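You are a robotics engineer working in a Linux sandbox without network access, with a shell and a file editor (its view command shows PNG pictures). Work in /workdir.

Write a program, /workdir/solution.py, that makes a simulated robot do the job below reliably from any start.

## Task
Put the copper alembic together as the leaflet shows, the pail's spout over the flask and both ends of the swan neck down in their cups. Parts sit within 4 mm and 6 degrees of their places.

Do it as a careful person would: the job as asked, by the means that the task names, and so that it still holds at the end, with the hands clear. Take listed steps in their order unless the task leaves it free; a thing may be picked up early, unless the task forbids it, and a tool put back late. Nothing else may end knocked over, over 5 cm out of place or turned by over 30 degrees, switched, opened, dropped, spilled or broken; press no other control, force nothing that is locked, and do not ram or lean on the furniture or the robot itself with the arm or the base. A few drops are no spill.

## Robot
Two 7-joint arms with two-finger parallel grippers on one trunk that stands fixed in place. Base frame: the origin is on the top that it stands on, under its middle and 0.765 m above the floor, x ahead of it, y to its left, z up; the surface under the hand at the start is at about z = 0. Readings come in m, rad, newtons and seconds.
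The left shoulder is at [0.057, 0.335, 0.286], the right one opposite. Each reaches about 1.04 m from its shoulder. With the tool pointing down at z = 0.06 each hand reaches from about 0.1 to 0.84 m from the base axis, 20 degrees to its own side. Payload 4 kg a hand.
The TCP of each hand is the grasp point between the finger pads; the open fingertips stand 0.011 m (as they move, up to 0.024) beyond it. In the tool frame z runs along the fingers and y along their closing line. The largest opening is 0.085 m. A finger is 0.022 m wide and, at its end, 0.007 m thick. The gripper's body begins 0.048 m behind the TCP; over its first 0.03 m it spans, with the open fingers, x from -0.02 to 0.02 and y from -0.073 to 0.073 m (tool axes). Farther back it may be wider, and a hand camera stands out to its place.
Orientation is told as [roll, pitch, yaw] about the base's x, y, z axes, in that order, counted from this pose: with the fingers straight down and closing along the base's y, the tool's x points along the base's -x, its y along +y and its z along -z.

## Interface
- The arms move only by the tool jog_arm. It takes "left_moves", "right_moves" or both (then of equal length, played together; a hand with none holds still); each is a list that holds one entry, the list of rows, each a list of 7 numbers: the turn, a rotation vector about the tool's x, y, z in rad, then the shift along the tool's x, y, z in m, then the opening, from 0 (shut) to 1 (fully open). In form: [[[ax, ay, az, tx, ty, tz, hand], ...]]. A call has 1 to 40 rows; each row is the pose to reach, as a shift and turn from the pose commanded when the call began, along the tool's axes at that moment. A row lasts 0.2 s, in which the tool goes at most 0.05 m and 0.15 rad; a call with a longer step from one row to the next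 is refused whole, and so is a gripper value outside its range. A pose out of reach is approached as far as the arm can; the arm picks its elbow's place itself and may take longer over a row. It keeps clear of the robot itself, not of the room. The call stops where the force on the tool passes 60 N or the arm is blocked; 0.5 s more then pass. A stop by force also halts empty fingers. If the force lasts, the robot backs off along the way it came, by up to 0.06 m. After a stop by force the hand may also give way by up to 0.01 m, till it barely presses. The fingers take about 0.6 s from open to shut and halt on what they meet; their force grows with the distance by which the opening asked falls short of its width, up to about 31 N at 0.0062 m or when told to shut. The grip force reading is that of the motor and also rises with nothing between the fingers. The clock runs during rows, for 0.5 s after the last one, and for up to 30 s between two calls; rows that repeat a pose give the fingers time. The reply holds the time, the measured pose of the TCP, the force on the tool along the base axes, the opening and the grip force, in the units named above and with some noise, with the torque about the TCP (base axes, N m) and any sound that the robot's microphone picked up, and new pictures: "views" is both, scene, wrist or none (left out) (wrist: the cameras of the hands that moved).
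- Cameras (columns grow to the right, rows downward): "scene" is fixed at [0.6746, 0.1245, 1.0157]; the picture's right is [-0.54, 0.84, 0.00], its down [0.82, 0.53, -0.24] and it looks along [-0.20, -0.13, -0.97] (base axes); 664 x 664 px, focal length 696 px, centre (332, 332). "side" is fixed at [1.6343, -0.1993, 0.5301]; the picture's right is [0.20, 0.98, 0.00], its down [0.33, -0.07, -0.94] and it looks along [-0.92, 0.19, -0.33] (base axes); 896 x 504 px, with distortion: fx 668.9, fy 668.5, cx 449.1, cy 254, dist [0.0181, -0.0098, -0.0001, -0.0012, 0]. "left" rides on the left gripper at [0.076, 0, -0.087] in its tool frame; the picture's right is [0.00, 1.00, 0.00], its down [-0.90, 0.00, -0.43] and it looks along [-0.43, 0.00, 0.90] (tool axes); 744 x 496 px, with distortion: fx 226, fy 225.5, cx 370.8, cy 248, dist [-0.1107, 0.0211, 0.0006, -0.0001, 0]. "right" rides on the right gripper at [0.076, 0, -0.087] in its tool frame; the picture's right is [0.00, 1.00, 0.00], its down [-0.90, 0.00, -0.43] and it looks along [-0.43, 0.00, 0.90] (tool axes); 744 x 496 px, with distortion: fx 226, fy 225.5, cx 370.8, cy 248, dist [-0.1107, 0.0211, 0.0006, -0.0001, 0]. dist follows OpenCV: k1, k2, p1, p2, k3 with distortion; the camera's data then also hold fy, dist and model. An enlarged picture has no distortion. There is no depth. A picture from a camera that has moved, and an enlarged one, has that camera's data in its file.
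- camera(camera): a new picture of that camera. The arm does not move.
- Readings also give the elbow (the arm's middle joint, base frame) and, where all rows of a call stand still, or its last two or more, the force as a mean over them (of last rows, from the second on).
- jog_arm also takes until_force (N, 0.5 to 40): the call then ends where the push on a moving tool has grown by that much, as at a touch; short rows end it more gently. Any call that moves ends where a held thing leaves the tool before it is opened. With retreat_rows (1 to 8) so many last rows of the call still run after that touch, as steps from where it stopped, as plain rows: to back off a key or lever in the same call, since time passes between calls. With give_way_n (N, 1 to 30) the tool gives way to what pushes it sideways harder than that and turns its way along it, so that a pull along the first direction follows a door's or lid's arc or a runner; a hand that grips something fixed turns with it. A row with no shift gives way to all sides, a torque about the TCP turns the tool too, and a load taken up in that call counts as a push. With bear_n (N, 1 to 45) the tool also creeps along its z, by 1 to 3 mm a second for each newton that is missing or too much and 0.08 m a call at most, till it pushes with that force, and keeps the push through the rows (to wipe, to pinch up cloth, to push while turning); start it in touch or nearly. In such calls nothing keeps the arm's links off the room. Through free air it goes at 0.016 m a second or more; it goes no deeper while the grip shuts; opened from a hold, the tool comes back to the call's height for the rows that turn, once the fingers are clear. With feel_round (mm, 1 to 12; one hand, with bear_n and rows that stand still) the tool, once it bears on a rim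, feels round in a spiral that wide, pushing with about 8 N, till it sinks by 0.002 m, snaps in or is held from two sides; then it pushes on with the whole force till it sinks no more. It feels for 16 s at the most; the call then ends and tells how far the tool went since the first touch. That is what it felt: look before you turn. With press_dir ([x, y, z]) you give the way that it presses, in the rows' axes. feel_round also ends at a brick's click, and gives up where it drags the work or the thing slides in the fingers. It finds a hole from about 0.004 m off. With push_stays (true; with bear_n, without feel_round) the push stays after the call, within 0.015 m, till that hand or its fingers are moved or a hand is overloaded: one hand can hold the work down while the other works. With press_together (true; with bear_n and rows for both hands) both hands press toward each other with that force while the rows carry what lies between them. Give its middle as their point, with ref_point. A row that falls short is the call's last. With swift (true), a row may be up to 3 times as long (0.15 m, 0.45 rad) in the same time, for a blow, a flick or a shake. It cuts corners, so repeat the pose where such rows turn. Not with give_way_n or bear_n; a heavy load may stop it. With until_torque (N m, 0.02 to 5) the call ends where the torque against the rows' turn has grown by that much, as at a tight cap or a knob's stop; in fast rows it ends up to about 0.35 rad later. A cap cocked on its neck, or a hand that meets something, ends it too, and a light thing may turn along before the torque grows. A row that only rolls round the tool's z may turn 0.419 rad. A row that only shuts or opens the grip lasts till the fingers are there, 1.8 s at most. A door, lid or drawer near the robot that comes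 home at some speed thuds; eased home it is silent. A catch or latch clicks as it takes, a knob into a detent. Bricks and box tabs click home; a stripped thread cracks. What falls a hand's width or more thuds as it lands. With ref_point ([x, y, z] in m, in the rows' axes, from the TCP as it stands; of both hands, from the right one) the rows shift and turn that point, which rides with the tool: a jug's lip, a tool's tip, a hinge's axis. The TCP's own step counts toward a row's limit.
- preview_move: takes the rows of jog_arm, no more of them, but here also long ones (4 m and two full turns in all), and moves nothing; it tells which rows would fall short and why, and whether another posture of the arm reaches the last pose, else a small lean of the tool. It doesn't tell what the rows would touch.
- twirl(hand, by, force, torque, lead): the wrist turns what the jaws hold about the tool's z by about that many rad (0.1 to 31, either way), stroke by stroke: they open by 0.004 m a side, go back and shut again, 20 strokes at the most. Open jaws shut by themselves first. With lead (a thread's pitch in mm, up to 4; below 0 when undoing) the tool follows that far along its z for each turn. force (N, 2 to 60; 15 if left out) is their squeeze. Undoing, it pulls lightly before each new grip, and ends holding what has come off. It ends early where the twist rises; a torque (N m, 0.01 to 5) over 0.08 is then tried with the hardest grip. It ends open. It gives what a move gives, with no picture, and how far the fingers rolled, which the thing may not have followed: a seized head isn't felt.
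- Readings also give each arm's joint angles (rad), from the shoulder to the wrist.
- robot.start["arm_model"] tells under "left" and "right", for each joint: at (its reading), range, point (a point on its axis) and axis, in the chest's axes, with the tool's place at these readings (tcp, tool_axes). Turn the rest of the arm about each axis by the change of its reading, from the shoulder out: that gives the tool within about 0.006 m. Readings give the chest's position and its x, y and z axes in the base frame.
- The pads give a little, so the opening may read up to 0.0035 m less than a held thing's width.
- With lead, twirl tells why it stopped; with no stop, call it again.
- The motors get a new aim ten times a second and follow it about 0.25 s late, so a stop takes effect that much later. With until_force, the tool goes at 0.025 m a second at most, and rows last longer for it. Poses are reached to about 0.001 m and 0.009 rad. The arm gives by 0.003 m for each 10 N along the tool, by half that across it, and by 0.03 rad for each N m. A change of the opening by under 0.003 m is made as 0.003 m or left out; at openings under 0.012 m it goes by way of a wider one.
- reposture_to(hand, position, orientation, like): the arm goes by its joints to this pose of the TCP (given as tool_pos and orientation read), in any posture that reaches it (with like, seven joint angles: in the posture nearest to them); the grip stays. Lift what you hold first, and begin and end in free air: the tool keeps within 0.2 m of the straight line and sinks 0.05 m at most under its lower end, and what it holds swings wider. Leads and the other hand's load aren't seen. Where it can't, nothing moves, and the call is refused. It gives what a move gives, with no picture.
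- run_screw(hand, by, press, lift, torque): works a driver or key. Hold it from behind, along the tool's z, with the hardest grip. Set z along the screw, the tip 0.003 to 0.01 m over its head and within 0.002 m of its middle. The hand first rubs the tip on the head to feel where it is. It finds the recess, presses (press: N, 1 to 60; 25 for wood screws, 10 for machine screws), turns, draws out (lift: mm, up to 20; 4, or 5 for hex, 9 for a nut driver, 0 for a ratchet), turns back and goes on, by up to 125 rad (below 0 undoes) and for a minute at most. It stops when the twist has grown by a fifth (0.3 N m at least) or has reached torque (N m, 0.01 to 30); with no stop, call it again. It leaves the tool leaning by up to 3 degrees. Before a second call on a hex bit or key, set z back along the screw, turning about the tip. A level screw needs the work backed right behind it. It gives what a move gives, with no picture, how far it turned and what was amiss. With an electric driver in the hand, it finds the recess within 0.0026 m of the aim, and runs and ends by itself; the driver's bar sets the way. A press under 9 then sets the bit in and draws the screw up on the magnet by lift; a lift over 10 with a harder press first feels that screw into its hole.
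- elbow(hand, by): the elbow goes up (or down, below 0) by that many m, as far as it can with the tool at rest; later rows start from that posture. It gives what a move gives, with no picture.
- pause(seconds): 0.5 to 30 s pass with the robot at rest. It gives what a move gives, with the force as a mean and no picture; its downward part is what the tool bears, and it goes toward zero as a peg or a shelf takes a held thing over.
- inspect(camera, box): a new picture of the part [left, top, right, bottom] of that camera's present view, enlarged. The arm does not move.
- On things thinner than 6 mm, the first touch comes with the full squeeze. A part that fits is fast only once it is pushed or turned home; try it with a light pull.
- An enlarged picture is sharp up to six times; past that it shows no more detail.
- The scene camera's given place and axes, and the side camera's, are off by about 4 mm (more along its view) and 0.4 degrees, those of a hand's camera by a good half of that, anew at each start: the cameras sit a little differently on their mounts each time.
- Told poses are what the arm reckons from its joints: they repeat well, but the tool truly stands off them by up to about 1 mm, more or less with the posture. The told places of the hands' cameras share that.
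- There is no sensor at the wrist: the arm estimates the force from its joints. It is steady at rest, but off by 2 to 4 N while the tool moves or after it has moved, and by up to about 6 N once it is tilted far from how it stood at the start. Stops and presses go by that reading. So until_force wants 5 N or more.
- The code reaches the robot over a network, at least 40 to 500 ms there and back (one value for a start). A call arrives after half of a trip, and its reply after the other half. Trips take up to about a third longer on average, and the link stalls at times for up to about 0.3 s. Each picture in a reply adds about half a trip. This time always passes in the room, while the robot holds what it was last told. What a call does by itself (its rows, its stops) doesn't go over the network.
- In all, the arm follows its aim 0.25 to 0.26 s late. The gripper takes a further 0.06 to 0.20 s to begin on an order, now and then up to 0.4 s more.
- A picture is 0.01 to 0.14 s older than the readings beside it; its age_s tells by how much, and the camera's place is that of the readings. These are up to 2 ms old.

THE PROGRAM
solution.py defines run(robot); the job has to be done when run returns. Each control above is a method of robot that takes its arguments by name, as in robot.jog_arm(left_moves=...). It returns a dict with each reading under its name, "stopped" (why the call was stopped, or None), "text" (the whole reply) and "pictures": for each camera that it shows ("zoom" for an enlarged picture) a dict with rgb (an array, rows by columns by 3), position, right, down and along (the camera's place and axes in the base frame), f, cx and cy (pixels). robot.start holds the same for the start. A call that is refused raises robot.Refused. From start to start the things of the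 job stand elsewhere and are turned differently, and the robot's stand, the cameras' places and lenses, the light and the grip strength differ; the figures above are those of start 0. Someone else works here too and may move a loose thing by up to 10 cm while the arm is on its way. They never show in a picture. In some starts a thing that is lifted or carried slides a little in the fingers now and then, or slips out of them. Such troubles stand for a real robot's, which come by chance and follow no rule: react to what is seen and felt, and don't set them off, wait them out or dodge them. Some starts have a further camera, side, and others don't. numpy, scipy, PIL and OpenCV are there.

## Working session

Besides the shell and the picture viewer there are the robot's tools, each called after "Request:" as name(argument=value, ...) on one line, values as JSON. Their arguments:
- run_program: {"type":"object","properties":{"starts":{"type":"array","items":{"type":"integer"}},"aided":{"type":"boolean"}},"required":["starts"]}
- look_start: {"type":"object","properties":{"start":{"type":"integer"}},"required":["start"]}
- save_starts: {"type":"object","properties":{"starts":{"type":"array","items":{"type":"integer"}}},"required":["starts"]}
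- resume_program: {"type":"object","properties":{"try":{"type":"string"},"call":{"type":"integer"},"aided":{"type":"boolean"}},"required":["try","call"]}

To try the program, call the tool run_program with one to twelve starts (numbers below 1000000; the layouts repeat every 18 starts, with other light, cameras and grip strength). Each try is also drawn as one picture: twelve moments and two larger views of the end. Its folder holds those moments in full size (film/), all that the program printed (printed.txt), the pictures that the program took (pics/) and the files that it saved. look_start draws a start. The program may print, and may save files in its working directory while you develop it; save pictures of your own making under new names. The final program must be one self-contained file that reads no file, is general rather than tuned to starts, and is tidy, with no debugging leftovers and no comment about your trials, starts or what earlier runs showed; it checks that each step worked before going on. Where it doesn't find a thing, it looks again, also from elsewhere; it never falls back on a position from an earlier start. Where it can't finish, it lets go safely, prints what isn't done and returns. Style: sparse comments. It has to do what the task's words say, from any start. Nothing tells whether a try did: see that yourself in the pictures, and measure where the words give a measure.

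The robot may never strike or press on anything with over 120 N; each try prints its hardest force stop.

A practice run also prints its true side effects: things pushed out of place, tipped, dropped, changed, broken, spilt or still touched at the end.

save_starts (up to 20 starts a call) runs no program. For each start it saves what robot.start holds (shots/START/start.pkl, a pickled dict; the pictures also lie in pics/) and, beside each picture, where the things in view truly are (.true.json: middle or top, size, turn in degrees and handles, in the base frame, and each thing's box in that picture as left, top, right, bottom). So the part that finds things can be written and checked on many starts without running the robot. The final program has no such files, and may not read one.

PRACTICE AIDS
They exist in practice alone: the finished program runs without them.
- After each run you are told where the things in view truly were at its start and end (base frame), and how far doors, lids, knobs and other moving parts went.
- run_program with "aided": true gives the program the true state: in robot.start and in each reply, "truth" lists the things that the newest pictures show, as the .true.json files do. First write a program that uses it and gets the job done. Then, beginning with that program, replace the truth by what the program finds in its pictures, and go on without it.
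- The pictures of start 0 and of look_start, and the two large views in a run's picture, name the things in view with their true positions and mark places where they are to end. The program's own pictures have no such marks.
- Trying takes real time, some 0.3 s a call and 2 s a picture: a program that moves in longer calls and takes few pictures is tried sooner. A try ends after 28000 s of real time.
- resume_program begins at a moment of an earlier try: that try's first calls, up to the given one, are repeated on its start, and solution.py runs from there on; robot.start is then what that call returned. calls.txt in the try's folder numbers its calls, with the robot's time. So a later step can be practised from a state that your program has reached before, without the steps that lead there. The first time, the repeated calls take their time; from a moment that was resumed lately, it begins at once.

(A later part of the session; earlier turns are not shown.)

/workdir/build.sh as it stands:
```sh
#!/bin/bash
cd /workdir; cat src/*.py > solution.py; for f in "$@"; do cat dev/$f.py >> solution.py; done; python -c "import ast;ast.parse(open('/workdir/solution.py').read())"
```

Request:
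run_program(starts=[70,71,72,73,74,75], aided=true)

```text
start 70: the program ran to its end; ended at 1479 s after 525 calls; force stops 0; side effects: none; picture: runs/029_start70/film.png
truly, at the start (base frame, m): alembic stand middle [0.499, -0.049, 0.049], turned 134.0 degrees; spirit burner middle [0.733, 0.055, 0.02], turned -178.0 degrees; onion helmet middle [0.678, -0.163, 0.042], turned 134.0 degrees; iron brazier ring middle [0.88, -0.085, 0.037], turned -124.0 degrees; lavender column middle [0.754, -0.257, 0.038], turned 67.0 degrees; copper boiler middle [0.821, -0.179, 0.052], turned 134.0 degrees; swan neck middle [0.345, 0.141, 0.075], turned 134.0 degrees; brass sieve middle [0.656, -0.007, 0.015], turned -57.0 degrees; cooling coil middle [0.44, 0.185, 0.061], turned -137.0 degrees; cooling pail middle [0.429, 0.345, 0.046], turned -107.0 degrees; blue glass flask middle [0.334, 0.264, 0.036], turned 110.0 degrees; alembic leaflet middle [0.359, -0.21, 0.133], turned 133.0 degrees; alembic part tray middle [0.414, 0.249, 0.043], turned 134.0 degrees; flower bunch middle [0.641, -0.456, 0.254], turned 45.0 degrees; flower jug middle [0.668, -0.458, 0.101], turned -5.0 degrees; alembic part tray middle [0.795, -0.148, 0.007], turned 134.0 degrees
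truly, at the end (base frame, m): alembic stand middle [0.499, -0.049, 0.049], turned 134.0 degrees; spirit burner middle [0.518, -0.074, 0.043], turned -177.0 degrees; onion helmet middle [0.678, -0.163, 0.042], turned 134.0 degrees; iron brazier ring middle [0.88, -0.085, 0.037], turned -124.0 degrees; lavender column middle [0.754, -0.257, 0.038], turned 67.0 degrees; copper boiler middle [0.821, -0.179, 0.052], turned 134.0 degrees; swan neck middle [0.345, 0.141, 0.075], turned 134.0 degrees; brass sieve middle [0.656, -0.007, 0.015], turned -57.0 degrees; cooling coil middle [0.44, 0.185, 0.061], turned -137.0 degrees; cooling pail middle [0.429, 0.345, 0.046], turned -107.0 degrees; blue glass flask middle [0.334, 0.264, 0.036], turned 110.0 degrees; alembic leaflet middle [0.359, -0.161, 0.133], turned 138.0 degrees; alembic part tray middle [0.414, 0.249, 0.043], turned 134.0 degrees; flower bunch middle [0.641, -0.456, 0.254], turned 45.0 degrees
Setback: the left arm did not arrive (emulated slip).
Setback: the left arm did not arrive (stopped in row 5 (left hand): the held thing left the tool; the commanded pose is now the measured one).
Setback: the right arm did not arrive (stopped in row 16 (right hand): the arm was blocked (upper arm on something outside); the commanded pose is now the measured one).
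Setback: the right arm did not arrive (it fell short).
Setback: the right arm did not arrive (stopped in row 18 (right hand): the arm was blocked (upper arm on something outside); the commanded pose is now the measured one).
Not in place: burner, brazier, boiler, sieve, column, helmet, flask, pail, coil, neck.

start 71: the program ran to its end; ended at 1683 s after 588 calls; force stops 0; side effects: alembic brazier on the floor; picture: runs/029_start71/film.png
truly, at the start (base frame, m): alembic stand middle [0.453, -0.036, 0.049], turned 132.0 degrees; spirit burner middle [0.832, -0.115, 0.028], turned 134.0 degrees; onion helmet middle [0.608, -0.163, 0.042], turned 134.0 degrees; iron brazier ring middle [0.716, -0.053, 0.037], turned -25.0 degrees; lavender column middle [0.668, -0.251, 0.038], turned 134.0 degrees; copper boiler middle [0.75, -0.179, 0.052], turned 134.0 degrees; swan neck middle [0.261, 0.128, 0.075], turned 134.0 degrees; brass sieve middle [0.7, 0.077, 0.015], turned 13.0 degrees; cooling coil middle [0.406, 0.226, 0.061], turned -40.0 degrees; cooling pail middle [0.316, 0.341, 0.046], turned 131.0 degrees; blue glass flask middle [0.444, 0.286, 0.036], turned -1.0 degrees; alembic leaflet middle [0.258, -0.225, 0.133], turned 139.0 degrees; alembic part tray middle [0.33, 0.237, 0.043], turned 134.0 degrees; flower bunch middle [0.57, -0.456, 0.254], turned 45.0 degrees; flower jug middle [0.598, -0.458, 0.101], turned -5.0 degrees; alembic part tray middle [0.725, -0.148, 0.007], turned 134.0 degrees
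truly, at the end (base frame, m): alembic stand middle [0.453, -0.036, 0.049], turned 132.0 degrees; spirit burner middle [0.499, -0.087, 0.038], turned 172.0 degrees; onion helmet middle [0.608, -0.163, 0.042], turned 134.0 degrees; iron brazier ring middle [0.076, 0.843, -0.728], turned -169.0 degrees; lavender column middle [0.668, -0.251, 0.038], turned 134.0 degrees; copper boiler middle [0.536, 0.059, 0.044], turned 134.0 degrees; swan neck middle [0.261, 0.128, 0.075], turned 134.0 degrees; brass sieve middle [0.7, 0.077, 0.015], turned 13.0 degrees; cooling coil middle [0.406, 0.226, 0.061], turned -40.0 degrees; cooling pail middle [0.316, 0.341, 0.046], turned 131.0 degrees; blue glass flask middle [0.444, 0.286, 0.036], turned -1.0 degrees; alembic leaflet middle [0.258, -0.225, 0.133], turned 139.0 degrees; flower bunch middle [0.57, -0.456, 0.254], turned 45.0 degrees; alembic part tray middle [0.33, 0.237, 0.043], turned 134.0 degrees
Setback: the right arm did not arrive (emulated slip).
Setback: the right arm did not arrive (emulated slip).
Setback: the brazier is not to be seen.
Setback: the brazier is not to be seen.
Setback: the brazier is not to be seen.
Setback: the brazier is not to be seen.
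Not in place: brazier, boiler, sieve, column, helmet, flask, pail, coil, neck.

start 72: the program ran to its end; ended at 2032 s after 737 calls; force stops 0; side effects: none; picture: runs/029_start72/film.png
truly, at the start (base frame, m): alembic stand middle [0.459, -0.029, 0.049], turned 134.0 degrees; spirit burner middle [0.832, -0.115, 0.028], turned 134.0 degrees; onion helmet middle [0.608, -0.163, 0.042], turned 134.0 degrees; iron brazier ring middle [0.607, 0.017, 0.029], turned -163.0 degrees; lavender column middle [0.668, -0.251, 0.038], turned 134.0 degrees; copper boiler middle [0.75, -0.179, 0.052], turned 134.0 degrees; swan neck middle [0.274, 0.141, 0.075], turned 134.0 degrees; brass sieve middle [0.702, 0.076, 0.015], turned -84.0 degrees; cooling coil middle [0.338, 0.187, 0.061], turned 111.0 degrees; cooling pail middle [0.418, 0.312, 0.046], turned 152.0 degrees; blue glass flask middle [0.292, 0.291, 0.036], turned -31.0 degrees; alembic leaflet middle [0.279, -0.218, 0.133], turned 137.0 degrees; alembic part tray middle [0.344, 0.249, 0.043], turned 134.0 degrees; flower bunch middle [0.57, -0.456, 0.254], turned 45.0 degrees; flower jug middle [0.598, -0.458, 0.101], turned -5.0 degrees; alembic part tray middle [0.725, -0.148, 0.007], turned 134.0 degrees
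truly, at the end (base frame, m): alembic stand middle [0.459, -0.029, 0.049], turned 134.0 degrees; spirit burner middle [0.732, -0.075, 0.027], turned -121.0 degrees; onion helmet middle [0.608, -0.163, 0.042], turned 134.0 degrees; iron brazier ring middle [0.659, 0.065, 0.031], turned 62.0 degrees; lavender column middle [0.668, -0.251, 0.038], turned 134.0 degrees; copper boiler middle [0.53, 0.159, 0.044], turned 149.0 degrees; swan neck middle [0.274, 0.141, 0.075], turned 134.0 degrees; brass sieve middle [0.702, 0.078, 0.015], turned -84.0 degrees; cooling coil middle [0.338, 0.187, 0.061], turned 111.0 degrees; cooling pail middle [0.418, 0.312, 0.046], turned 152.0 degrees; blue glass flask middle [0.292, 0.291, 0.036], turned -31.0 degrees; alembic leaflet middle [0.279, -0.218, 0.133], turned 137.0 degrees; flower bunch middle [0.57, -0.456, 0.254], turned 45.0 degrees; alembic part tray middle [0.344, 0.249, 0.043], turned 134.0 degrees
truly, parts that move: giftbox right inner wall turns from 90 (shut) to 0 (open) degrees: 0 at the start, 0 to 0 on the way, 0 at the end
Setback: the right arm did not arrive (emulated slip).
Setback: the burner is not where it was.
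Setback: the left arm did not arrive (emulated slip).
Setback: the burner is not where it was.
Setback: the burner is not where it was.
Setback: the burner is not where it was.
Not in place: burner, brazier, boiler, sieve, column, helmet, flask, pail, coil, neck.

start 73: the program ran to its end; ended at 3771 s after 1354 calls; force stops 0; side effects: none; picture: runs/029_start73/film.png
truly, at the start (base frame, m): alembic stand middle [0.49, -0.068, 0.049], turned 139.0 degrees; spirit burner middle [0.867, -0.15, 0.028], turned 134.0 degrees; onion helmet middle [0.643, -0.199, 0.042], turned 134.0 degrees; iron brazier ring middle [0.787, -0.074, 0.037], turned 134.0 degrees; lavender column middle [0.72, -0.298, 0.038], turned 71.0 degrees; copper boiler middle [0.786, -0.214, 0.052], turned 134.0 degrees; swan neck middle [0.31, 0.105, 0.075], turned 134.0 degrees; brass sieve middle [0.686, -0.016, 0.015], turned 9.0 degrees; cooling coil middle [0.299, 0.223, 0.061], turned -85.0 degrees; cooling pail middle [0.449, 0.303, 0.046], turned -45.0 degrees; blue glass flask middle [0.465, 0.202, 0.036], turned -150.0 degrees; flower bunch middle [0.606, -0.491, 0.254], turned 45.0 degrees; alembic leaflet middle [0.292, -0.255, 0.133], turned 117.0 degrees; alembic part tray middle [0.379, 0.213, 0.043], turned 134.0 degrees; flower jug middle [0.633, -0.493, 0.101], turned -5.0 degrees; alembic part tray middle [0.76, -0.183, 0.007], turned 134.0 degrees
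truly, at the end (base frame, m): alembic stand middle [0.49, -0.068, 0.049], turned 139.0 degrees; spirit burner middle [0.542, -0.113, 0.038], turned 122.0 degrees; onion helmet middle [0.542, -0.111, 0.229], turned -102.0 degrees; iron brazier ring middle [0.542, -0.113, 0.047], turned 139.0 degrees; lavender column middle [0.542, -0.111, 0.175], turned 59.0 degrees; copper boiler middle [0.542, -0.112, 0.111], turned 123.0 degrees; swan neck middle [0.31, 0.105, 0.075], turned 134.0 degrees; brass sieve middle [0.541, -0.112, 0.148], turned 17.0 degrees; cooling coil middle [0.299, 0.223, 0.061], turned -85.0 degrees; cooling pail middle [0.449, 0.303, 0.046], turned -45.0 degrees; blue glass flask middle [0.431, 0.071, 0.034], turned -155.0 degrees; alembic leaflet middle [0.291, -0.255, 0.133], turned 116.0 degrees; flower bunch middle [0.606, -0.492, 0.254], turned 45.0 degrees; alembic part tray middle [0.379, 0.213, 0.043], turned 134.0 degrees
truly, parts that move: giftbox right inner wall turns from 90 (shut) to 0 (open) degrees: 0 at the start, 0 to 0 on the way, 0 at the end
Setback: the right arm did not arrive (emulated slip).
Setback: the burner does not go in.
Setback: the right arm did not arrive (emulated slip).
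Setback: the left arm did not arrive (emulated slip).
Setback: the right arm did not arrive (emulated slip).
Setback: the right arm did not arrive (emulated slip).
Setback: the right arm did not arrive (emulated slip).
Setback: the right arm did not arrive (stopped in row 6 (right hand): the held thing left the tool; the commanded pose is now the measured one).
Setback: the left arm did not arrive (emulated slip).
Setback: the left arm has no clear way.
Setback: the left arm has no clear way.
Setback: the left arm has no clear way.
Setback: the left arm has no clear way.
Not in place: flask, pail, coil, neck.

start 74: the program ran to its end; ended at 3538 s after 1283 calls; force stops 0; side effects: none; picture: runs/029_start74/film.png
truly, at the start (base frame, m): alembic stand middle [0.44, -0.042, 0.049], turned 135.0 degrees; spirit burner middle [0.749, -0.055, 0.028], turned -175.0 degrees; onion helmet middle [0.623, -0.156, 0.042], turned 133.0 degrees; iron brazier ring middle [0.707, 0.053, 0.029], turned -149.0 degrees; lavender column middle [0.682, -0.244, 0.038], turned 133.0 degrees; copper boiler middle [0.765, -0.173, 0.052], turned 133.0 degrees; swan neck middle [0.276, 0.139, 0.075], turned 134.0 degrees; brass sieve middle [0.591, -0.039, 0.015], turned 126.0 degrees; cooling coil middle [0.283, 0.308, 0.061], turned -32.0 degrees; cooling pail middle [0.454, 0.257, 0.046], turned 147.0 degrees; blue glass flask middle [0.358, 0.218, 0.036], turned 154.0 degrees; alembic leaflet middle [0.271, -0.212, 0.133], turned 140.0 degrees; alembic part tray middle [0.345, 0.247, 0.043], turned 134.0 degrees; flower bunch middle [0.57, -0.456, 0.254], turned 45.0 degrees; flower jug middle [0.598, -0.458, 0.101], turned -5.0 degrees; alembic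 part tray middle [0.74, -0.142, 0.007], turned 133.0 degrees
truly, at the end (base frame, m): alembic stand middle [0.44, -0.042, 0.049], turned 135.0 degrees; spirit burner middle [0.488, -0.089, 0.038], turned 156.0 degrees; onion helmet middle [0.49, -0.089, 0.229], turned -128.0 degrees; iron brazier ring middle [0.488, -0.09, 0.047], turned -165.0 degrees; lavender column middle [0.49, -0.089, 0.175], turned 158.0 degrees; copper boiler middle [0.489, -0.089, 0.111], turned 76.0 degrees; swan neck middle [0.449, -0.051, 0.251], turned 137.0 degrees; brass sieve middle [0.489, -0.09, 0.148], turned -177.0 degrees; cooling coil middle [0.408, -0.012, 0.147], turned 135.0 degrees; cooling pail middle [0.398, 0.001, 0.13], turned 135.0 degrees; blue glass flask middle [0.368, 0.031, 0.046], turned 143.0 degrees; alembic leaflet middle [0.271, -0.212, 0.133], turned 140.0 degrees; flower bunch middle [0.57, -0.456, 0.254], turned 45.0 degrees; alembic part tray middle [0.344, 0.249, 0.043], turned 134.0 degrees
truly, parts that move: giftbox right inner wall turns from 90 (shut) to 0 (open) degrees: 0 at the start, 0 to 0 on the way, 0 at the end; giftbox right wall top turns from 90 (shut) to 0 (open) degrees: 0 at the start, 0 to 0 on the way, 0 at the end; giftbox right outer wall turns from 90 (shut) to 0 (open) degrees: 0 at the start, 0 to 0 on the way, 0 at the end
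Setback: the right arm did not arrive (emulated slip).
Setback: the left arm did not arrive (emulated slip).
Setback: the right arm did not arrive (emulated slip).
Setback: the left arm did not arrive (emulated slip).
Setback: the right arm did not arrive (emulated slip).
Setback: the right arm did not arrive (emulated slip).
Setback: the right arm did not arrive (out of reach).
Setback: the left arm did not arrive (emulated slip).
Setback: the left arm did not arrive (emulated slip).
Setback: the left arm did not arrive (emulated slip).
Setback: the left arm did not arrive (emulated slip).
The alembic is put together.

start 75: the program ran to its end; ended at 3716 s after 1303 calls; force stops 0; side effects: none; picture: runs/029_start75/film.png
truly, at the start (base frame, m): alembic stand middle [0.44, -0.04, 0.049], turned 135.0 degrees; spirit burner middle [0.839, -0.104, 0.028], turned 135.0 degrees; onion helmet middle [0.616, -0.159, 0.042], turned 135.0 degrees; iron brazier ring middle [0.7, 0.096, 0.029], turned -83.0 degrees; lavender column middle [0.679, -0.244, 0.038], turned 135.0 degrees; copper boiler middle [0.759, -0.17, 0.052], turned 135.0 degrees; swan neck middle [0.274, 0.141, 0.075], turned 134.0 degrees; brass sieve middle [0.627, 0.0, 0.015], turned 14.0 degrees; cooling coil middle [0.346, 0.141, 0.061], turned 45.0 degrees; cooling pail middle [0.394, 0.279, 0.046], turned -45.0 degrees; blue glass flask middle [0.31, 0.329, 0.036], turned 115.0 degrees; alembic leaflet middle [0.296, -0.17, 0.133], turned 134.0 degrees; alembic part tray middle [0.344, 0.249, 0.043], turned 134.0 degrees; flower bunch middle [0.57, -0.456, 0.254], turned 45.0 degrees; alembic part tray middle [0.733, -0.14, 0.007], turned 135.0 degrees; flower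 jug middle [0.598, -0.458, 0.101], turned -5.0 degrees
truly, at the end (base frame, m): alembic stand middle [0.439, -0.04, 0.049], turned 135.0 degrees; spirit burner middle [0.487, -0.088, 0.038], turned 146.0 degrees; onion helmet middle [0.489, -0.087, 0.229], turned 126.0 degrees; iron brazier ring middle [0.488, -0.088, 0.047], turned 135.0 degrees; lavender column middle [0.489, -0.088, 0.175], turned -66.0 degrees; copper boiler middle [0.489, -0.088, 0.111], turned 140.0 degrees; swan neck middle [0.274, 0.141, 0.075], turned 134.0 degrees; brass sieve middle [0.488, -0.088, 0.148], turned -25.0 degrees; cooling coil middle [0.346, 0.141, 0.061], turned 45.0 degrees; cooling pail middle [0.394, 0.279, 0.046], turned -45.0 degrees; blue glass flask middle [0.305, 0.297, 0.036], turned 93.0 degrees; alembic leaflet middle [0.296, -0.17, 0.133], turned 134.0 degrees; flower bunch middle [0.57, -0.456, 0.254], turned 45.0 degrees; alembic part tray middle [0.344, 0.249, 0.043], turned 134.0 degrees
Setback: the right arm did not arrive (emulated slip).
Setback: the right arm did not arrive (stopped in row 12 (right hand): the held thing left the tool; the commanded pose is now the measured one).
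Setback: the left arm did not arrive (emulated slip).
Setback: the left arm did not arrive (emulated slip).
Setback: the right arm did not arrive (emulated slip).
Setback: there is no room to handle the sieve.
Setback: there is no room to handle the sieve.
Setback: the right arm did not arrive (emulated slip).
Setback: the right arm did not arrive (emulated slip).
Setback: the left arm did not arrive (emulated slip).
Setback: the right arm did not arrive (out of reach).
Setback: the right arm did not arrive (out of reach).
Setback: the right arm did not arrive (out of reach).
Setback: the right arm did not arrive (out of reach).
Not in place: flask, pail, coil, neck.
```

```bash
cd /workdir && ./build.sh; for r in runs/029_*; do cp -al $r dev/data/ 2>/dev/null; done; ls runs/029_start70/pics | wc -l; du -sh dev/data; df -h . | tail -1; awk '/DROP burner/{p=1} p' runs/029_start70/log.txt | cut -c1-260 | grep -v "straighten left" | head -70
```

```text
236
942M	dev/data
/dev/vda        252G  3.0G   79G   4% /
[76 216s] DROP burner row 7 of 23 tcp [672.  19.  84.]
[76 216s]    jog short left [194.7   0.5] joints [0.34, 1.0, -0.3, 1.04, 0.29, 0.97, -0.1] goal [515. -79. 144.] rows 23
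[76 216s] TROUBLE in put : the left arm did not arrive (emulated slip)
[87 242s]   straighten right [-0.22, -0.48, -0.36, 1.94, -0.09, 1.11, -0.13] -> [0.54, -0.42, -0.02, 1.94, 0.3, 1.16, -0.62]
[91 249s]   straighten right [0.46, -0.46, 0.42, 1.98, -0.09, 1.37, -0.64] -> [-0.35, -0.37, 0.01, 1.96, -0.34, 1.47, -0.22]
[113 293s]   straighten right [-0.07, 0.21, -0.4, 1.52, -0.04, 1.27, -0.5] -> [0.23, 0.18, -0.03, 1.53, -0.13, 1.28, -0.41]
[115 296s] SEARCH 1.0 stan 148|tray 139|seco 122|leaf 200 cpu 20
[117 321s]   see examine stand : stand e1.02 s1.00 shift [ 0.9  0.4 -0. ] vs truth [ 1.4 -0.2 -0. ] yaw 0
[119 328s]   straighten right [0.05, -0.4, 0.23, 1.98, -0.23, 1.41, -0.41] -> [-0.35, -0.38, 0.01, 1.97, -0.34, 1.47, -0.22]
[135 358s]   straighten right [-0.06, 0.21, -0.4, 1.51, -0.04, 1.28, -0.5] -> [0.22, 0.18, -0.04, 1.53, -0.12, 1.28, -0.42]
[137 362s] SEARCH 1.0 burn 131|braz 160|boil 160|siev 159|colu 177|helm 150|flas 135|pail 180|coil 130|neck 144 cpu 35
[142 406s]   straighten right [0.05, -0.4, 0.22, 1.97, -0.23, 1.41, -0.41] -> [-0.36, -0.38, 0.0, 1.97, -0.34, 1.47, -0.22]
[155 436s] STUDY burner e1.36 at [711.  39.  20.] lean 1 guess off 1 | truth err [-0.  0. -0.] tilt 0 cpu 11
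[155 436s] PLAN burner left [711.  39.  32.] w40 head -45->-46 tilt -0->-0 cost cpu 1.7
[159 455s]   see take burner : burner e1.19 s1.00 shift [-0.3 -0.7 -0. ] vs truth [-0.6 -0.3  0.1] yaw -174
[161 460s]   guarded True err [-0.   0.  -0.3] F [-0.6  0.2  1.4] lag [-0.1  0.4 -0.4]
[162 460s]   see take burner : burner e1.57 s1.00 shift [0.2 0.5 0. ] vs truth [-0.4  0.2  0.1] yaw -174
[165 468s]   hand e1.26 s1.00 shift [ 0.1  0.1 -0.2] turn [ 0.1  0.2 -0. ] w 40.0 
[165 468s]   see put burner : stand e1.31 s1.00 shift [-1.1 -0.2 -0. ] vs truth [ 0.2 -0.4 -0. ] yaw 0
[166 471s]    !! jog_arm stopped in row 5 (left hand): the held thing left the tool; the commanded pose is now the measured one [] at [0.4985, -0.0903, 0.1244] rows 6
[166 471s]    jog short left [15.5  0.3] joints [0.76, 0.87, -0.01, 1.11, 0.01, 1.17, 0.03] goal [487. -98. 118.] rows 6
[166 471s] TROUBLE in put : the left arm did not arrive (stopped in row 5 (left hand): the held thing left the tool; the commanded pose is now the measured one)
[177 494s]   straighten right [-0.23, -0.48, -0.37, 1.94, -0.1, 1.11, -0.13] -> [0.56, -0.42, -0.02, 1.94, 0.31, 1.16, -0.63]
[181 501s]   straighten right [0.47, -0.46, 0.42, 1.98, -0.09, 1.37, -0.66] -> [-0.36, -0.38, 0.0, 1.96, -0.34, 1.47, -0.22]
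[198 531s] SEARCH 1.0 stan 136|tray 139|seco 126|leaf 184 cpu 29
[201 566s]   see examine stand : stand e1.04 s1.00 shift [-0.6 -0.6 -0. ] vs truth [ 0.6 -0.7 -0. ] yaw 0
[212 583s] SEARCH 1.0 burn 80 MISS E154|braz 162|boil 163|siev 131|colu 172|helm 158|flas 124|pail 175|coil 103|neck 117 E3 cpu 41
[235 660s]   straighten right [-0.13, 0.14, -0.66, 1.66, 0.24, 1.13, -1.21] -> [0.38, 0.1, -0.08, 1.68, 0.14, 1.11, -1.12]
[237 663s] SEARCH 0.85 burn 43 MISS E697 cpu 2
[241 676s]   straighten right [0.3, -0.44, 0.36, 1.98, -0.15, 1.38, -0.55] -> [-0.34, -0.38, 0.02, 1.97, -0.34, 1.47, -0.22]
[257 707s]   straighten right [-0.05, 0.21, -0.39, 1.52, -0.04, 1.27, -0.49] -> [0.24, 0.18, -0.01, 1.53, -0.13, 1.28, -0.41]
[259 710s] SEARCH 0.75 burn 36 MISS E690 cpu 5
[264 729s]   straighten right [-0.29, 0.62, -0.66, 1.84, 0.06, 0.64, 1.12] -> [0.17, 0.52, 0.02, 1.86, -0.55, 0.73, 1.67]
[268 739s]   straighten right [0.84, 0.54, -0.46, 1.92, 1.02, 1.07, -2.3] -> [1.17, 0.49, 0.01, 1.93, 0.82, 0.9, -2.13]
[269 739s] STUDY burner e1.40 at [517. -76.  25.] lean 179 guess off 7 | truth err [  0.  -0. -18.] tilt 0 cpu 9
[272 755s]   straighten right [-0.0, 0.55, -0.73, 1.87, 0.57, 0.74, -0.52] -> [0.49, 0.44, -0.02, 1.88, 0.01, 0.64, -0.0]
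[276 762s]   straighten right [-0.23, 0.59, -0.56, 1.83, -0.06, 0.65, 1.22] -> [0.17, 0.52, 0.02, 1.84, -0.53, 0.74, 1.65]
[280 771s] STUDY burner e1.34 at [517. -76.  26.] lean 179 guess off 0 | truth err [  0.   0. -17.] tilt 0 cpu 11
[280 771s] PLAN burner none cpu 1.3
[280 771s] DETOUR
[280 771s] SHIFT burner right [517. -83.  46.] w40 head -98->76 tilt -30->60 FALLEN cpu 6.6 [600. 157.   0.] lean 90
[282 795s]   straighten right [0.36, 0.58, -0.38, 1.62, 0.29, 1.02, -1.9] -> [0.62, 0.54, 0.01, 1.63, 0.04, 0.99, -1.68]
[284 799s]   see take burner : burner e1.09 s0.91 shift [ 0.2 -0.7  0. ] vs truth [ 0.8 -0.7 22.1] yaw -177
[286 804s]   guarded True err [0.1 0.5 0.2] F [ 0.6 -2.4  0.6] lag [-0.5  0.6 -0.4]
[287 804s]   see take burner : burner e0.98 s0.79 shift [-0.2  0.  -0. ] vs truth [ 0.6 -0.7 22.1] yaw -177
[292 819s]   straighten right [0.3, 0.94, -0.27, 1.33, 0.3, 0.37, -0.24] -> [0.43, 0.92, -0.02, 1.34, -0.21, 0.36, 0.15]
[293 824s]    MOVED alembic leaflet [0.359, -0.21, 0.133] 133.0 -> [0.358, -0.207, 0.133] 134.0 0
[293 824s]    !! jog_arm stopped in row 16 (right hand): the arm was blocked (upper arm on something outside); the commanded pose is now the measured one ['the right upper arm leant on something, up to 62 N', 'hardest press of base, trunk or arm so far: 61 N',
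[293 824s]    jog short right [25.4  2.7] joints [-0.13, 1.47, -1.12, 1.23, 0.12, 0.53, 1.34] goal [601. 137.  50.] rows 16
[293 824s] TROUBLE in set_down : the right arm did not arrive (stopped in row 16 (right hand): the arm was blocked (upper arm on something outside); the commanded pose is now the measured one)
[297 835s]   straighten right [0.53, 1.04, 0.44, 0.8, -0.4, 1.34, -0.84] -> [0.39, 1.03, 0.02, 0.77, -0.02, 1.31, -1.0]
[299 844s]   guarded True err [0.4 0.6 2.3] F [-0.8 -0.3  4.9] lag [-0.1 -0.4 -0.2]
[308 864s]   straighten right [0.35, -0.44, 0.38, 1.98, -0.13, 1.38, -0.58] -> [-0.36, -0.37, 0.0, 1.96, -0.34, 1.47, -0.22]
[334 915s]   straighten right [-0.13, 0.14, -0.67, 1.66, 0.24, 1.13, -1.22] -> [0.39, 0.1, -0.07, 1.67, 0.14, 1.12, -1.13]
[336 918s] SEARCH 1.0 stan 128|tray 153|seco 126|leaf 211 cpu 22
[338 947s]   straighten right [0.28, 0.38, -0.39, 1.8, 0.21, 0.81, -0.19] -> [0.56, 0.35, -0.02, 1.81, 0.01, 0.81, -0.01]
[339 947s]   see examine stand : stand e0.98 s1.00 shift [ 1.4  1.2 -0. ] vs truth [ 1.   0.2 -0. ] yaw 0
[342 956s]   straighten right [0.21, -0.42, 0.31, 1.97, -0.19, 1.4, -0.49] -> [-0.36, -0.37, 0.01, 1.96, -0.34, 1.47, -0.21]
[361 994s]   straighten right [-0.13, 0.14, -0.66, 1.66, 0.24, 1.13, -1.22] -> [0.37, 0.1, -0.09, 1.68, 0.14, 1.11, -1.13]
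[363 997s] SEARCH 1.0 burn 67 MISS E157|braz 154|boil 147|siev 144|colu 173|helm 143|flas 116|pail 164|coil 113|neck 128 cpu 27
[367 1035s]   straighten right [0.3, -0.43, 0.35, 1.98, -0.15, 1.38, -0.55] -> [-0.34, -0.38, 0.02, 1.97, -0.33, 1.47, -0.22]
[383 1065s]   straighten right [-0.06, 0.21, -0.39, 1.52, -0.04, 1.27, -0.5] -> [0.25, 0.18, -0.01, 1.53, -0.13, 1.28, -0.41]
[385 1069s] SEARCH 0.85 burn 40 MISS E656 cpu 3
[390 1084s]   straighten right [-0.28, 0.62, -0.66, 1.83, 0.06, 0.64, 1.12] -> [0.18, 0.52, 0.03, 1.85, -0.55, 0.73, 1.66]
[394 1094s]   straighten right [0.88, 0.53, -0.39, 1.91, 0.99, 1.04, -2.27] -> [1.17, 0.49, 0.01, 1.92, 0.82, 0.89, -2.12]
[395 1094s] STUDY burner e1.37 at [518. -74.  26.] lean 179 guess off 8 | truth err [ -0.   1. -17.] tilt 0 cpu 7
[398 1108s]   straighten right [0.0, 0.56, -0.73, 1.85, 0.58, 0.75, -0.52] -> [0.5, 0.44, -0.01, 1.87, 0.01, 0.65, -0.01]
[402 1115s]   straighten right [-0.22, 0.59, -0.55, 1.82, -0.06, 0.66, 1.22] -> [0.18, 0.52, 0.02, 1.83, -0.53, 0.75, 1.63]
[406 1123s] STUDY burner e1.35 at [518. -75.  25.] lean 178 guess off 0 | truth err [  0.   0. -18.] tilt 0 cpu 6
[406 1123s] PLAN burner none cpu 0.7
```

```bash
cd /workdir; F='straighten\|SEARCH\|look cpu\|examine stand\|jog short'; echo ==71; awk '/PLAN brazier/{p=1} p' runs/029_start71/log.txt | grep -v "$F" | cut -c1-200 | head -22; echo ==72; awk '/DROP burner/{p=1} p' runs/029_start72/log.txt | grep -v "$F" | cut -c1-200 | head -64
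```

```text
==71
[183 490s] PLAN brazier right [716. -55.  63.] w76 head 30->8 tilt 10->10 cost cpu 0.4
[185 494s]   see take brazier : brazier e1.24 s1.00 shift [-0.1 -0.1  0. ] vs truth [ 1.1 -1.1  0. ] yaw 60
[187 499s]   guarded True err [-0.4 -0.3  0.1] F [-1.3 -0.2  0.8] lag [ 0.4  0.  -0. ]
[188 499s]   see take brazier : brazier e1.22 s1.00 shift [-0.3 -0.1  0. ] vs truth [ 0.8 -1.3  0. ] yaw 60
[190 506s] DROP brazier row 15 of 27 tcp [ 507. -110.  132.]
[190 506s] TROUBLE in put : the right arm did not arrive (emulated slip)
[191 509s]    !! jog_arm None ['heard: thud'] at [0.5076, -0.1102, 0.132] rows 3
[192 511s]    MOVED iron brazier ring [0.387, 0.908, -0.727] 12.0 -> [0.228, 0.875, -0.727] 12.0 90
[193 512s]    MOVED iron brazier ring [0.228, 0.875, -0.727] 12.0 -> [0.097, 0.848, -0.727] -168.0 90
[194 514s]    MOVED iron brazier ring [0.097, 0.848, -0.727] -168.0 -> [0.076, 0.843, -0.728] -169.0 90
[198 523s]   sits burner True e1.42 s1.00 off [-0.4 -1.3  1.9] lean 1.2 vs truth [ 0.1 -1.6  1.9] yaw -130 [0.018, 0.057]
[235 634s] STUDY brazier e0.35 at [517.  63.  62.] lean 120 guess off 41 | truth err [ 441. -780.  790.] tilt 90 cpu 24
[252 694s] STUDY brazier e0.21 at [586.  10.  39.] lean 78 guess off 40 | truth err [ 510. -833.  767.] tilt 90 cpu 31
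[289 798s] TROUBLE in mount : the brazier is not to be seen
[295 815s]   sits burner True e1.45 s1.00 off [-0.  -0.3  0.3] lean 0.1 vs truth [ 0.5 -0.7  0.3] yaw -130 [0.018, 0.057]
[383 1028s] STUDY brazier e0.25 at [460. 100.  43.] lean 70 guess off 33 | truth err [ 384. -743.  771.] tilt 90 cpu 24
[400 1088s] STUDY brazier e0.23 at [588.   8.  39.] lean 78 guess off 43 | truth err [ 512. -835.  767.] tilt 90 cpu 25
[400 1088s] TROUBLE in mount : the brazier is not to be seen
[407 1131s]   sits burner True e1.48 s1.00 off [-0.   0.9 -0.2] lean 0.1 vs truth [ 0.5  0.6 -0.2] yaw -130 [0.018, 0.057]
[461 1279s] STUDY brazier e0.28 at [451.  95.  57.] lean 86 guess off 42 | truth err [ 375. -748.  785.] tilt 90 cpu 27
[478 1342s] STUDY brazier e0.20 at [584.  10.  44.] lean 79 guess off 40 | truth err [ 508. -833.  772.] tilt 90 cpu 26
[491 1389s] TROUBLE in mount : the brazier is not to be seen
==72
[72 202s] DROP burner row 10 of 30 tcp [ 760. -123.  149.]
[72 202s] TROUBLE in put : the right arm did not arrive (emulated slip)
[148 421s] STUDY burner e1.38 at [ 792. -125.   27.] lean 0 guess off 1 | truth err [-0. -0. -1.] tilt 0 cpu 10
[148 421s] PLAN burner none cpu 0.1
[148 421s] DETOUR
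[148 421s] SHIFT boiler right [ 749. -180.   99.] w56 head 15->30 tilt 10->10 cost cpu 0.9 [529. 158.   0.] lean 0
[148 421s] DETOUR
[148 421s] SHIFT boiler right [ 749. -180.   99.] w56 head 15->30 tilt 10->10 cost cpu 0.9 [529. 158.   0.] lean 0
[151 440s]   see take boiler : boiler e1.39 s1.00 shift [-0.8  0.5 -0. ] vs truth [ 0.3 -0.1 -0. ] yaw -134
[153 444s]    MOVED spirit burner [0.792, -0.125, 0.028] 154.0 -> [0.767, -0.058, 0.028] 170.0 0
[153 444s]   guarded True err [-0.2 -0.1  0. ] F [1.1 1.6 0.9] lag [-0.1  0.2 -0.3]
[154 444s]   see take boiler : boiler e1.42 s0.96 shift [-0.1 -0.2 -0. ] vs truth [ 0.2 -0.2 -0. ] yaw -134
[159 456s]   hand e1.49 s0.94 shift [ 0.1  0.  -0.1] turn [0.1 0.1 0. ] w 56.7 
[161 460s]   guarded True err [0.2 0.2 3.4] F [-1.4  1.9  4. ] lag [ 0.1  0.4 -0.2]
[172 481s] STUDY burner e0.36 at [782. -90.  28.] lean 76 guess off 36 | truth err [ 15. -32.  -0.] tilt 0 cpu 9
[172 481s] TROUBLE in mount : the burner is not where it was
[222 645s] STUDY burner e1.42 at [767. -59.  28.] lean 1 guess off 2 | truth err [ 0. -1.  0.] tilt 0 cpu 9
[222 645s] PLAN burner right [765. -60.  40.] w40 head 30->29 tilt 10->10 cost cpu 0.8
[230 677s]   see take burner : burner e1.29 s1.00 shift [ 0.4  0.6 -0. ] vs truth [ 0.4 -0.1  0.6] yaw -170
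[232 682s]   guarded True err [-0.4 -0.1 -0.4] F [ 0.6  2.4 -0.1] lag [-0.   0.   0.6]
[233 682s]   see take burner : burner e1.43 s1.00 shift [ 0.  -0.2 -0. ] vs truth [ 0.4 -0.3  0.6] yaw -170
[236 690s]   hand e1.37 s1.00 shift [-0.6  0.1  1.2] turn [0.  1.2 0. ] w 39.5 SLID
[236 690s]   see put burner : stand e1.30 s0.99 shift [-0.3  0.6 -0. ] vs truth [ 0.  -0.5 -0. ] yaw -0
[238 693s]   hand e1.32 s1.00 shift [-0.2  0.   0.5] turn [0.  0.3 0. ] w 39.5 
[238 693s]   see put burner : stand e1.32 s1.00 shift [0.1 0.2 0. ] vs truth [ 0.1 -0.3  0. ] yaw -0
[241 697s]   hand e1.50 s1.00 shift [ 0.6 -0.  -1.2] turn [-0.  -0.7 -0. ] w 39.5 
[243 701s]   guarded True err [0.6 0.1 1.9] F [0.4 1.6 2.8] lag [ 0.2 -0.1 -0.1]
[247 705s]   sits burner True e1.33 s1.00 off [1.4 0.5 1.3] lean 0.7 vs truth [ 1.4 -0.   1.3] yaw -170 [0.018, 0.057]
[249 709s]   see examine brazier : brazier e1.11 s1.00 shift [-0.7  1.  -0. ] vs truth [ 0.3  0.1 -0. ] yaw 180
[249 709s] PLAN brazier left [607.  17.  55.] w76 head -30->-33 tilt 0->0 cost cpu 0.3
[257 729s]   see take brazier : brazier e1.12 s1.00 shift [-0.4 -0.3 -0. ] vs truth [-0.2 -0.2 -0. ] yaw 180
[259 734s]   guarded True err [ 0.2  0.5 -0.7] F [0.4 1.6 1.5] lag [0.3 0.2 0.1]
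[260 734s]   see take brazier : brazier e1.21 s1.00 shift [ 0.3  0.1 -0. ] vs truth [ 0.2 -0.1 -0. ] yaw 180
[262 740s] DROP brazier row 11 of 21 tcp [493. -72. 136.]
[262 740s] TROUBLE in put : the left arm did not arrive (emulated slip)
[275 769s]   sits brazier None e0.41 s0.94 off [-1.7 -2.3  1.5] lean 0.7 vs truth [-154.6 -145.8   20.5] yaw -49 [-0.001, 0.062]
[277 772s]   sits brazier None e0.40 s0.90 off [-1.5 -4.8 -0.4] lean 0.9 vs truth [-154.4 -148.3   18.6] yaw -48 [-0.001, 0.062]
[285 795s]   sits brazier None e0.35 s0.97 off [4.  3.2 0.6] lean 0.3 vs truth [-148.9 -140.3   19.6] yaw -49 [-0.001, 0.062]
[287 800s]   sits burner False e1.38 s1.00 off [0.3 1.1 3.5] lean 1.3 vs truth [0.4 1.6 3.5] yaw -173 [0.018, 0.057]
[293 814s]   sits burner False e1.29 s1.00 off [-1.8  0.5  4.5] lean 2.0 vs truth [-1.7  1.   4.5] yaw -173 [0.018, 0.057]
[301 830s]   sits burner False e1.37 s1.00 off [-0.4  1.8  4.4] lean 1.7 vs truth [-0.3  2.3  4.4] yaw -173 [0.018, 0.057]
[377 1019s] STUDY sieve e0.54 at [436. 153.  27.] lean 102 guess off 42 | truth err [-266.   75.   12.] tilt 0 cpu 7
[392 1060s] STUDY sieve e0.00 at [553. 116.  12.] lean 4 guess off 0 | truth err [-149.   38.   -3.] tilt 0 cpu 4
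[407 1100s] STUDY burner e1.21 at [505. -80.  22.] lean 167 guess off 3 | truth err [ -1.  -1. -16.] tilt 0 cpu 7
[407 1100s] PLAN burner none cpu 0.6
[407 1100s] DETOUR
[407 1100s] SHIFT burner right [505. -84.  49.] w40 head -93->-34 tilt -25->51 FALLEN cpu 1.4 [749. -83.   8.] lean 90
[411 1117s]   see take burner : burner e0.92 s0.71 shift [ 1.1 -3.4  0. ] vs truth [ 0.1 -0.2 23.3] yaw -172
[413 1122s]   guarded True err [0.  0.1 0.1] F [ 1.1  2.9 -0.2] lag [-0.2 -0.5 -0.3]
[414 1122s]   see take burner : burner e0.72 s0.81 shift [ 1.  -5.5  0. ] vs truth [ 1.1 -5.7 23.3] yaw -172
[422 1137s]   hand e0.92 s1.00 shift [-5.7 -0.   5.4] turn [ 0.  -5.8 -0. ] w 39.5 SLID
[424 1140s]   guarded True err [ 0.4 -0.1  4.3] F [-2.9  0.7  7.7] lag [-0.2 -0.5  0.3]
[447 1192s] STUDY burner e0.66 at [735. -76.  23.] lean 138 guess off 16 | truth err [ 3. -1. -4.] tilt 93 cpu 6
[447 1192s] SHIFT burner right [730. -73.  38.] w40 head -39->156 tilt 50->-50 FALLEN cpu 1.4 [749. -83.   8.] lean 38
[456 1224s]   see take burner : burner e0.68 s1.00 shift [-0.3 -0.1 -0. ] vs truth [12.7 -9.6 36.6] yaw -6
[458 1228s]   guarded True err [-0.3  0.3 -0.2] F [-0.5  1.7  2.1] lag [-0.2 -0.2 -0.1]
[459 1228s]   see take burner : burner e0.65 s1.00 shift [-0.8  0.1  0. ] vs truth [11.9 -9.5 36.6] yaw -8
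[459 1228s] TROUBLE in believe : the burner is not where it was
[564 1504s] STUDY sieve e0.00 at [563. 126.  19.] lean 5 guess off 1 | truth err [-139.   48.    4.] tilt 0 cpu 5
[579 1540s] STUDY sieve e0.58 at [436. 153.  28.] lean 100 guess off 41 | truth err [-266.   75.   13.] tilt 0 cpu 7
[593 1577s] STUDY burner e0.65 at [735. -77.  22.] lean 144 guess off 7 | truth err [ 3. -2. -5.] tilt 93 cpu 11
[593 1577s] SHIFT burner right [729. -77.  40.] w40 head 142->-6 tilt -44->62 FALLEN cpu 0.9 [748. -81.   8.] lean 38
[600 1612s]   see take burner : burner e0.56 s0.93 shift [-4.   2.3  0. ] vs truth [ 7.8 -7.4 37. ] yaw -21
[600 1612s] TROUBLE in believe : the burner is not where it was
```

```bash
cd /workdir; F='straighten\|look cpu\|examine stand'; echo ==73; grep -v "$F" runs/029_start73/log.txt | grep -B14 "burner does not go in" | cut -c1-170;  awk '/DROP flask/{p=1} p' runs/029_start73/log.txt | grep -v "$F" | cut -c1-220 | head -22; echo ==74; grep -B4 -A1 "did not arrive (out of" runs/029_start74/log.txt | cut -c1-330; echo ==75; grep -B3 "no room" runs/029_start75/log.txt | grep -v "$F"| cut -c1-200; grep -m2 -B5 "did not arrive (out of" runs/029_start75/log.txt | cut -c1-330
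```

```text
==73
[228 622s]   hand e1.14 s1.00 shift [-0.1  0.   0.5] turn [0.1 0.7 0. ] w 39.7 
[228 622s]   see put burner : stand e1.37 s1.00 shift [0.  0.4 0. ] vs truth [ 0.3  0.4 -0. ] yaw -0
[231 626s]   hand e1.52 s1.00 shift [ 0.3 -0.1 -0.8] turn [ 0.2 -0.7  0.1] w 39.7 
[233 630s]   guarded True err [0.1 0.3 4.2] F [-2.2  0.1  7.1] lag [-0.2  0.   0.3]
[234 630s]   hand e1.51 s1.00 shift [ 0.1 -0.1 -0.1] turn [ 0.2 -0.1  0.1] w 39.7 
[236 635s]   guarded True err [-0.4  0.5  4. ] F [-2.9  0.1  7.4] lag [-1.5  1.1  1.7]
[237 635s]   hand e1.46 s1.00 shift [-0. -0. -0.] turn [ 0.1 -0.   0.1] w 39.7 
[240 639s]   hand e1.22 s1.00 shift [-0.1  0.   0.4] turn [0.  0.3 0. ] w 39.7 
[240 639s]   see put burner : stand e1.37 s1.00 shift [-0.2 -0.3  0. ] vs truth [0.1 0.1 0. ] yaw -0
[243 643s]   hand e1.50 s1.00 shift [ 0.1 -0.  -0.3] turn [ 0.1 -0.2  0. ] w 39.7 
[245 646s]   guarded True err [0.6 0.4 4.3] F [-1.6  0.3  5.8] lag [0.3 0.4 0.3]
[246 646s]   hand e1.53 s1.00 shift [ 0. -0. -0.] turn [ 0.1 -0.   0. ] w 39.7 
[248 651s]   guarded True err [-0.9  0.6  4.2] F [-2.   0.   6.5] lag [-2.   1.2  1.9]
[249 651s]   hand e1.48 s1.00 shift [ 0.  0. -0.] turn [ 0.1 -0.   0. ] w 39.7 
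[250 654s] TROUBLE in put : the burner does not go in
[1026 2847s] DROP flask row 12 of 19 tcp [402.  53. 107.]
[1026 2847s]    jog short left [31.9  1.5] joints [0.5, 0.49, -0.24, 2.0, 0.24, 0.5, -0.21] goal [394.  32.  83.] rows 19
[1026 2847s] TROUBLE in put : the left arm did not arrive (emulated slip)
[1036 2870s]   sits helmet True e1.38 s1.00 off [0.2 0.2 0.1] lean 0.2 vs truth [0.3 0.5 0.1] yaw 151 [0.195, 0.263]
[1056 2909s] SEARCH 1.0 flas 55 MISS E105|pail 168|coil 92 MISS|neck 122 cpu 30
[1071 2973s] STUDY flask e1.11 at [431.  71.  34.] lean 51 guess off 17 | truth err [0. 0. 0.] tilt 51 cpu 9
[1071 2973s] STUDY coil e0.35 at [417.  27.  28.] lean 94 guess off 40 | truth err [ 118. -196.  -33.] tilt 0 cpu 44
[1084 3024s] SEARCH 0.85 coil 118 cpu 5
[1099 3062s] STUDY flask e1.07 at [431.  71.  35.] lean 51 guess off 0 | truth err [ 0. -0.  1.] tilt 51 cpu 10
[1099 3062s] SHIFT flask left [432.  73.  43.] w36 head 118->116 tilt 19->-30 FALLEN cpu 1.4 [487.  81.   0.] lean 0
[1099 3062s] TROUBLE in take : the left arm has no clear way
[1105 3088s]   sits helmet True e1.37 s1.00 off [ 0.6 -0.1  0.1] lean 0.2 vs truth [0.7 0.2 0.1] yaw 151 [0.195, 0.263]
[1124 3126s] SEARCH 1.0 flas 55 MISS E137|pail 166|coil 128|neck 144 cpu 26
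[1149 3203s] SEARCH 0.85 flas 54 MISS E316 cpu 3
[1170 3248s] SEARCH 0.75 flas 50 MISS E295 cpu 4
[1185 3287s] STUDY flask e1.19 at [431.  71.  35.] lean 51 guess off 19 | truth err [-0. -0.  1.] tilt 51 cpu 11
[1200 3330s] STUDY flask e1.07 at [431.  71.  35.] lean 51 guess off 0 | truth err [ 0. -0.  1.] tilt 51 cpu 10
[1200 3330s] SHIFT flask left [432.  73.  43.] w36 head 117->116 tilt 19->-30 FALLEN cpu 1.6 [487.  81.   0.] lean 0
[1200 3330s] TROUBLE in take : the left arm has no clear way
[1206 3357s]   sits helmet True e1.37 s1.00 off [0.3 0.  0.2] lean 0.2 vs truth [0.4 0.3 0.2] yaw 151 [0.195, 0.263]
[1230 3406s] SEARCH 1.0 flas 52 MISS E296|pail 139|coil 103|neck 129 cpu 25
[1251 3473s] SEARCH 0.85 flas 52 MISS E294 cpu 2
==74
[713 1992s]   hand e1.46 s1.00 shift [ 2.9 -0.1 -1.9] turn [-0.   0.9 -0. ] w 59.6 SLID
[715 1996s]   guarded True err [0.4 0.1 2.8] F [-0.1 -0.3  3. ] lag [-0.   0.8 -0.4]
[719 2003s]    !! jog_arm None ['right hand out of reach, approached as far as the arm can: row 4 (row 4: joint 4 at its end (1 is at the shoulder); short by 0.007 m and 0.0 rad)'] at [0.7525, -0.1928, 0.1382] rows 13
[719 2003s]    jog short right [59.8 30.9] joints [0.31, 1.35, 0.31, 0.04, -0.03, 1.81, -0.13] goal [ 695. -191.  154.] rows 13
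[719 2003s] TROUBLE in look : the right arm did not arrive (out of reach)
[721 2008s]   sits column True e1.32 s1.00 off [0.7 0.2 0.4] lean 0.1 vs truth [0.3 0.2 0.4] yaw -143 [0.145, 0.205]
==75
[529 1554s] STUDY sieve e1.58 at [538. -20.  14.] lean 123 guess off 0 | truth err [-0.  0.  2.] tilt 126 cpu 7
[529 1554s] PLAN sieve none cpu 0.3
[529 1554s] TROUBLE in detour : there is no room to handle the sieve
--
[612 1790s] STUDY sieve e1.58 at [538. -20.  14.] lean 123 guess off 1 | truth err [-0.  0.  2.] tilt 126 cpu 8
[612 1790s] PLAN sieve none cpu 0.4
[612 1790s] TROUBLE in detour : there is no room to handle the sieve
[1132 3266s]   straighten left [-0.55, 0.16, -1.23, 2.41, 0.5, 0.74, -1.93] -> [0.48, 0.03, -0.12, 2.44, 0.29, 0.68, -1.69]
[1140 3282s]   straighten left [1.21, -0.7, 0.6, 1.98, 0.26, 1.42, -1.26] -> [-0.36, -0.37, 0.01, 1.96, -0.34, 1.47, -0.21]
[1145 3295s]   straighten right [-0.56, -0.56, -1.27, 2.03, -0.47, 0.96, -0.72] -> [0.55, 0.02, -0.8, 2.04, 0.42, 0.92, -1.74]
[1146 3299s]    !! jog_arm None ["right hand out of reach, approached as far as the arm can: row 16 (row 16: the arm would meet the robot's body; short by 0.006 m and 0.017 rad)"] at [0.188, 0.2535, 0.1485] rows 19
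[1146 3299s]    jog short right [10.   0.9] joints [1.34, 0.85, -0.59, 1.49, 1.23, 1.23, -2.12] goal [187. 261. 142.] rows 19
[1146 3299s] TROUBLE in look : the right arm did not arrive (out of reach)
--
[1173 3352s] SEARCH 1.0 flas 116|pail 185|coil 141|neck 131 cpu 29
[1182 3400s]   straighten left [1.38, -0.77, 0.58, 1.98, 0.36, 1.48, -1.44] -> [-0.36, -0.38, 0.01, 1.97, -0.34, 1.47, -0.21]
[1187 3413s]   straighten right [-0.56, -0.56, -1.28, 2.03, -0.47, 0.96, -0.71] -> [0.74, 0.01, -0.6, 2.05, 0.41, 0.92, -1.72]
[1188 3417s]    !! jog_arm None ["right hand out of reach, approached as far as the arm can: row 16 (row 16: the arm would meet the robot's body; short by 0.006 m and 0.017 rad)"] at [0.1892, 0.2547, 0.1482] rows 19
[1188 3417s]    jog short right [10.2  1.1] joints [1.4, 0.82, -0.48, 1.48, 1.16, 1.18, -2.09] goal [188. 263. 142.] rows 19
[1188 3417s] TROUBLE in look : the right arm did not arrive (out of reach)
```

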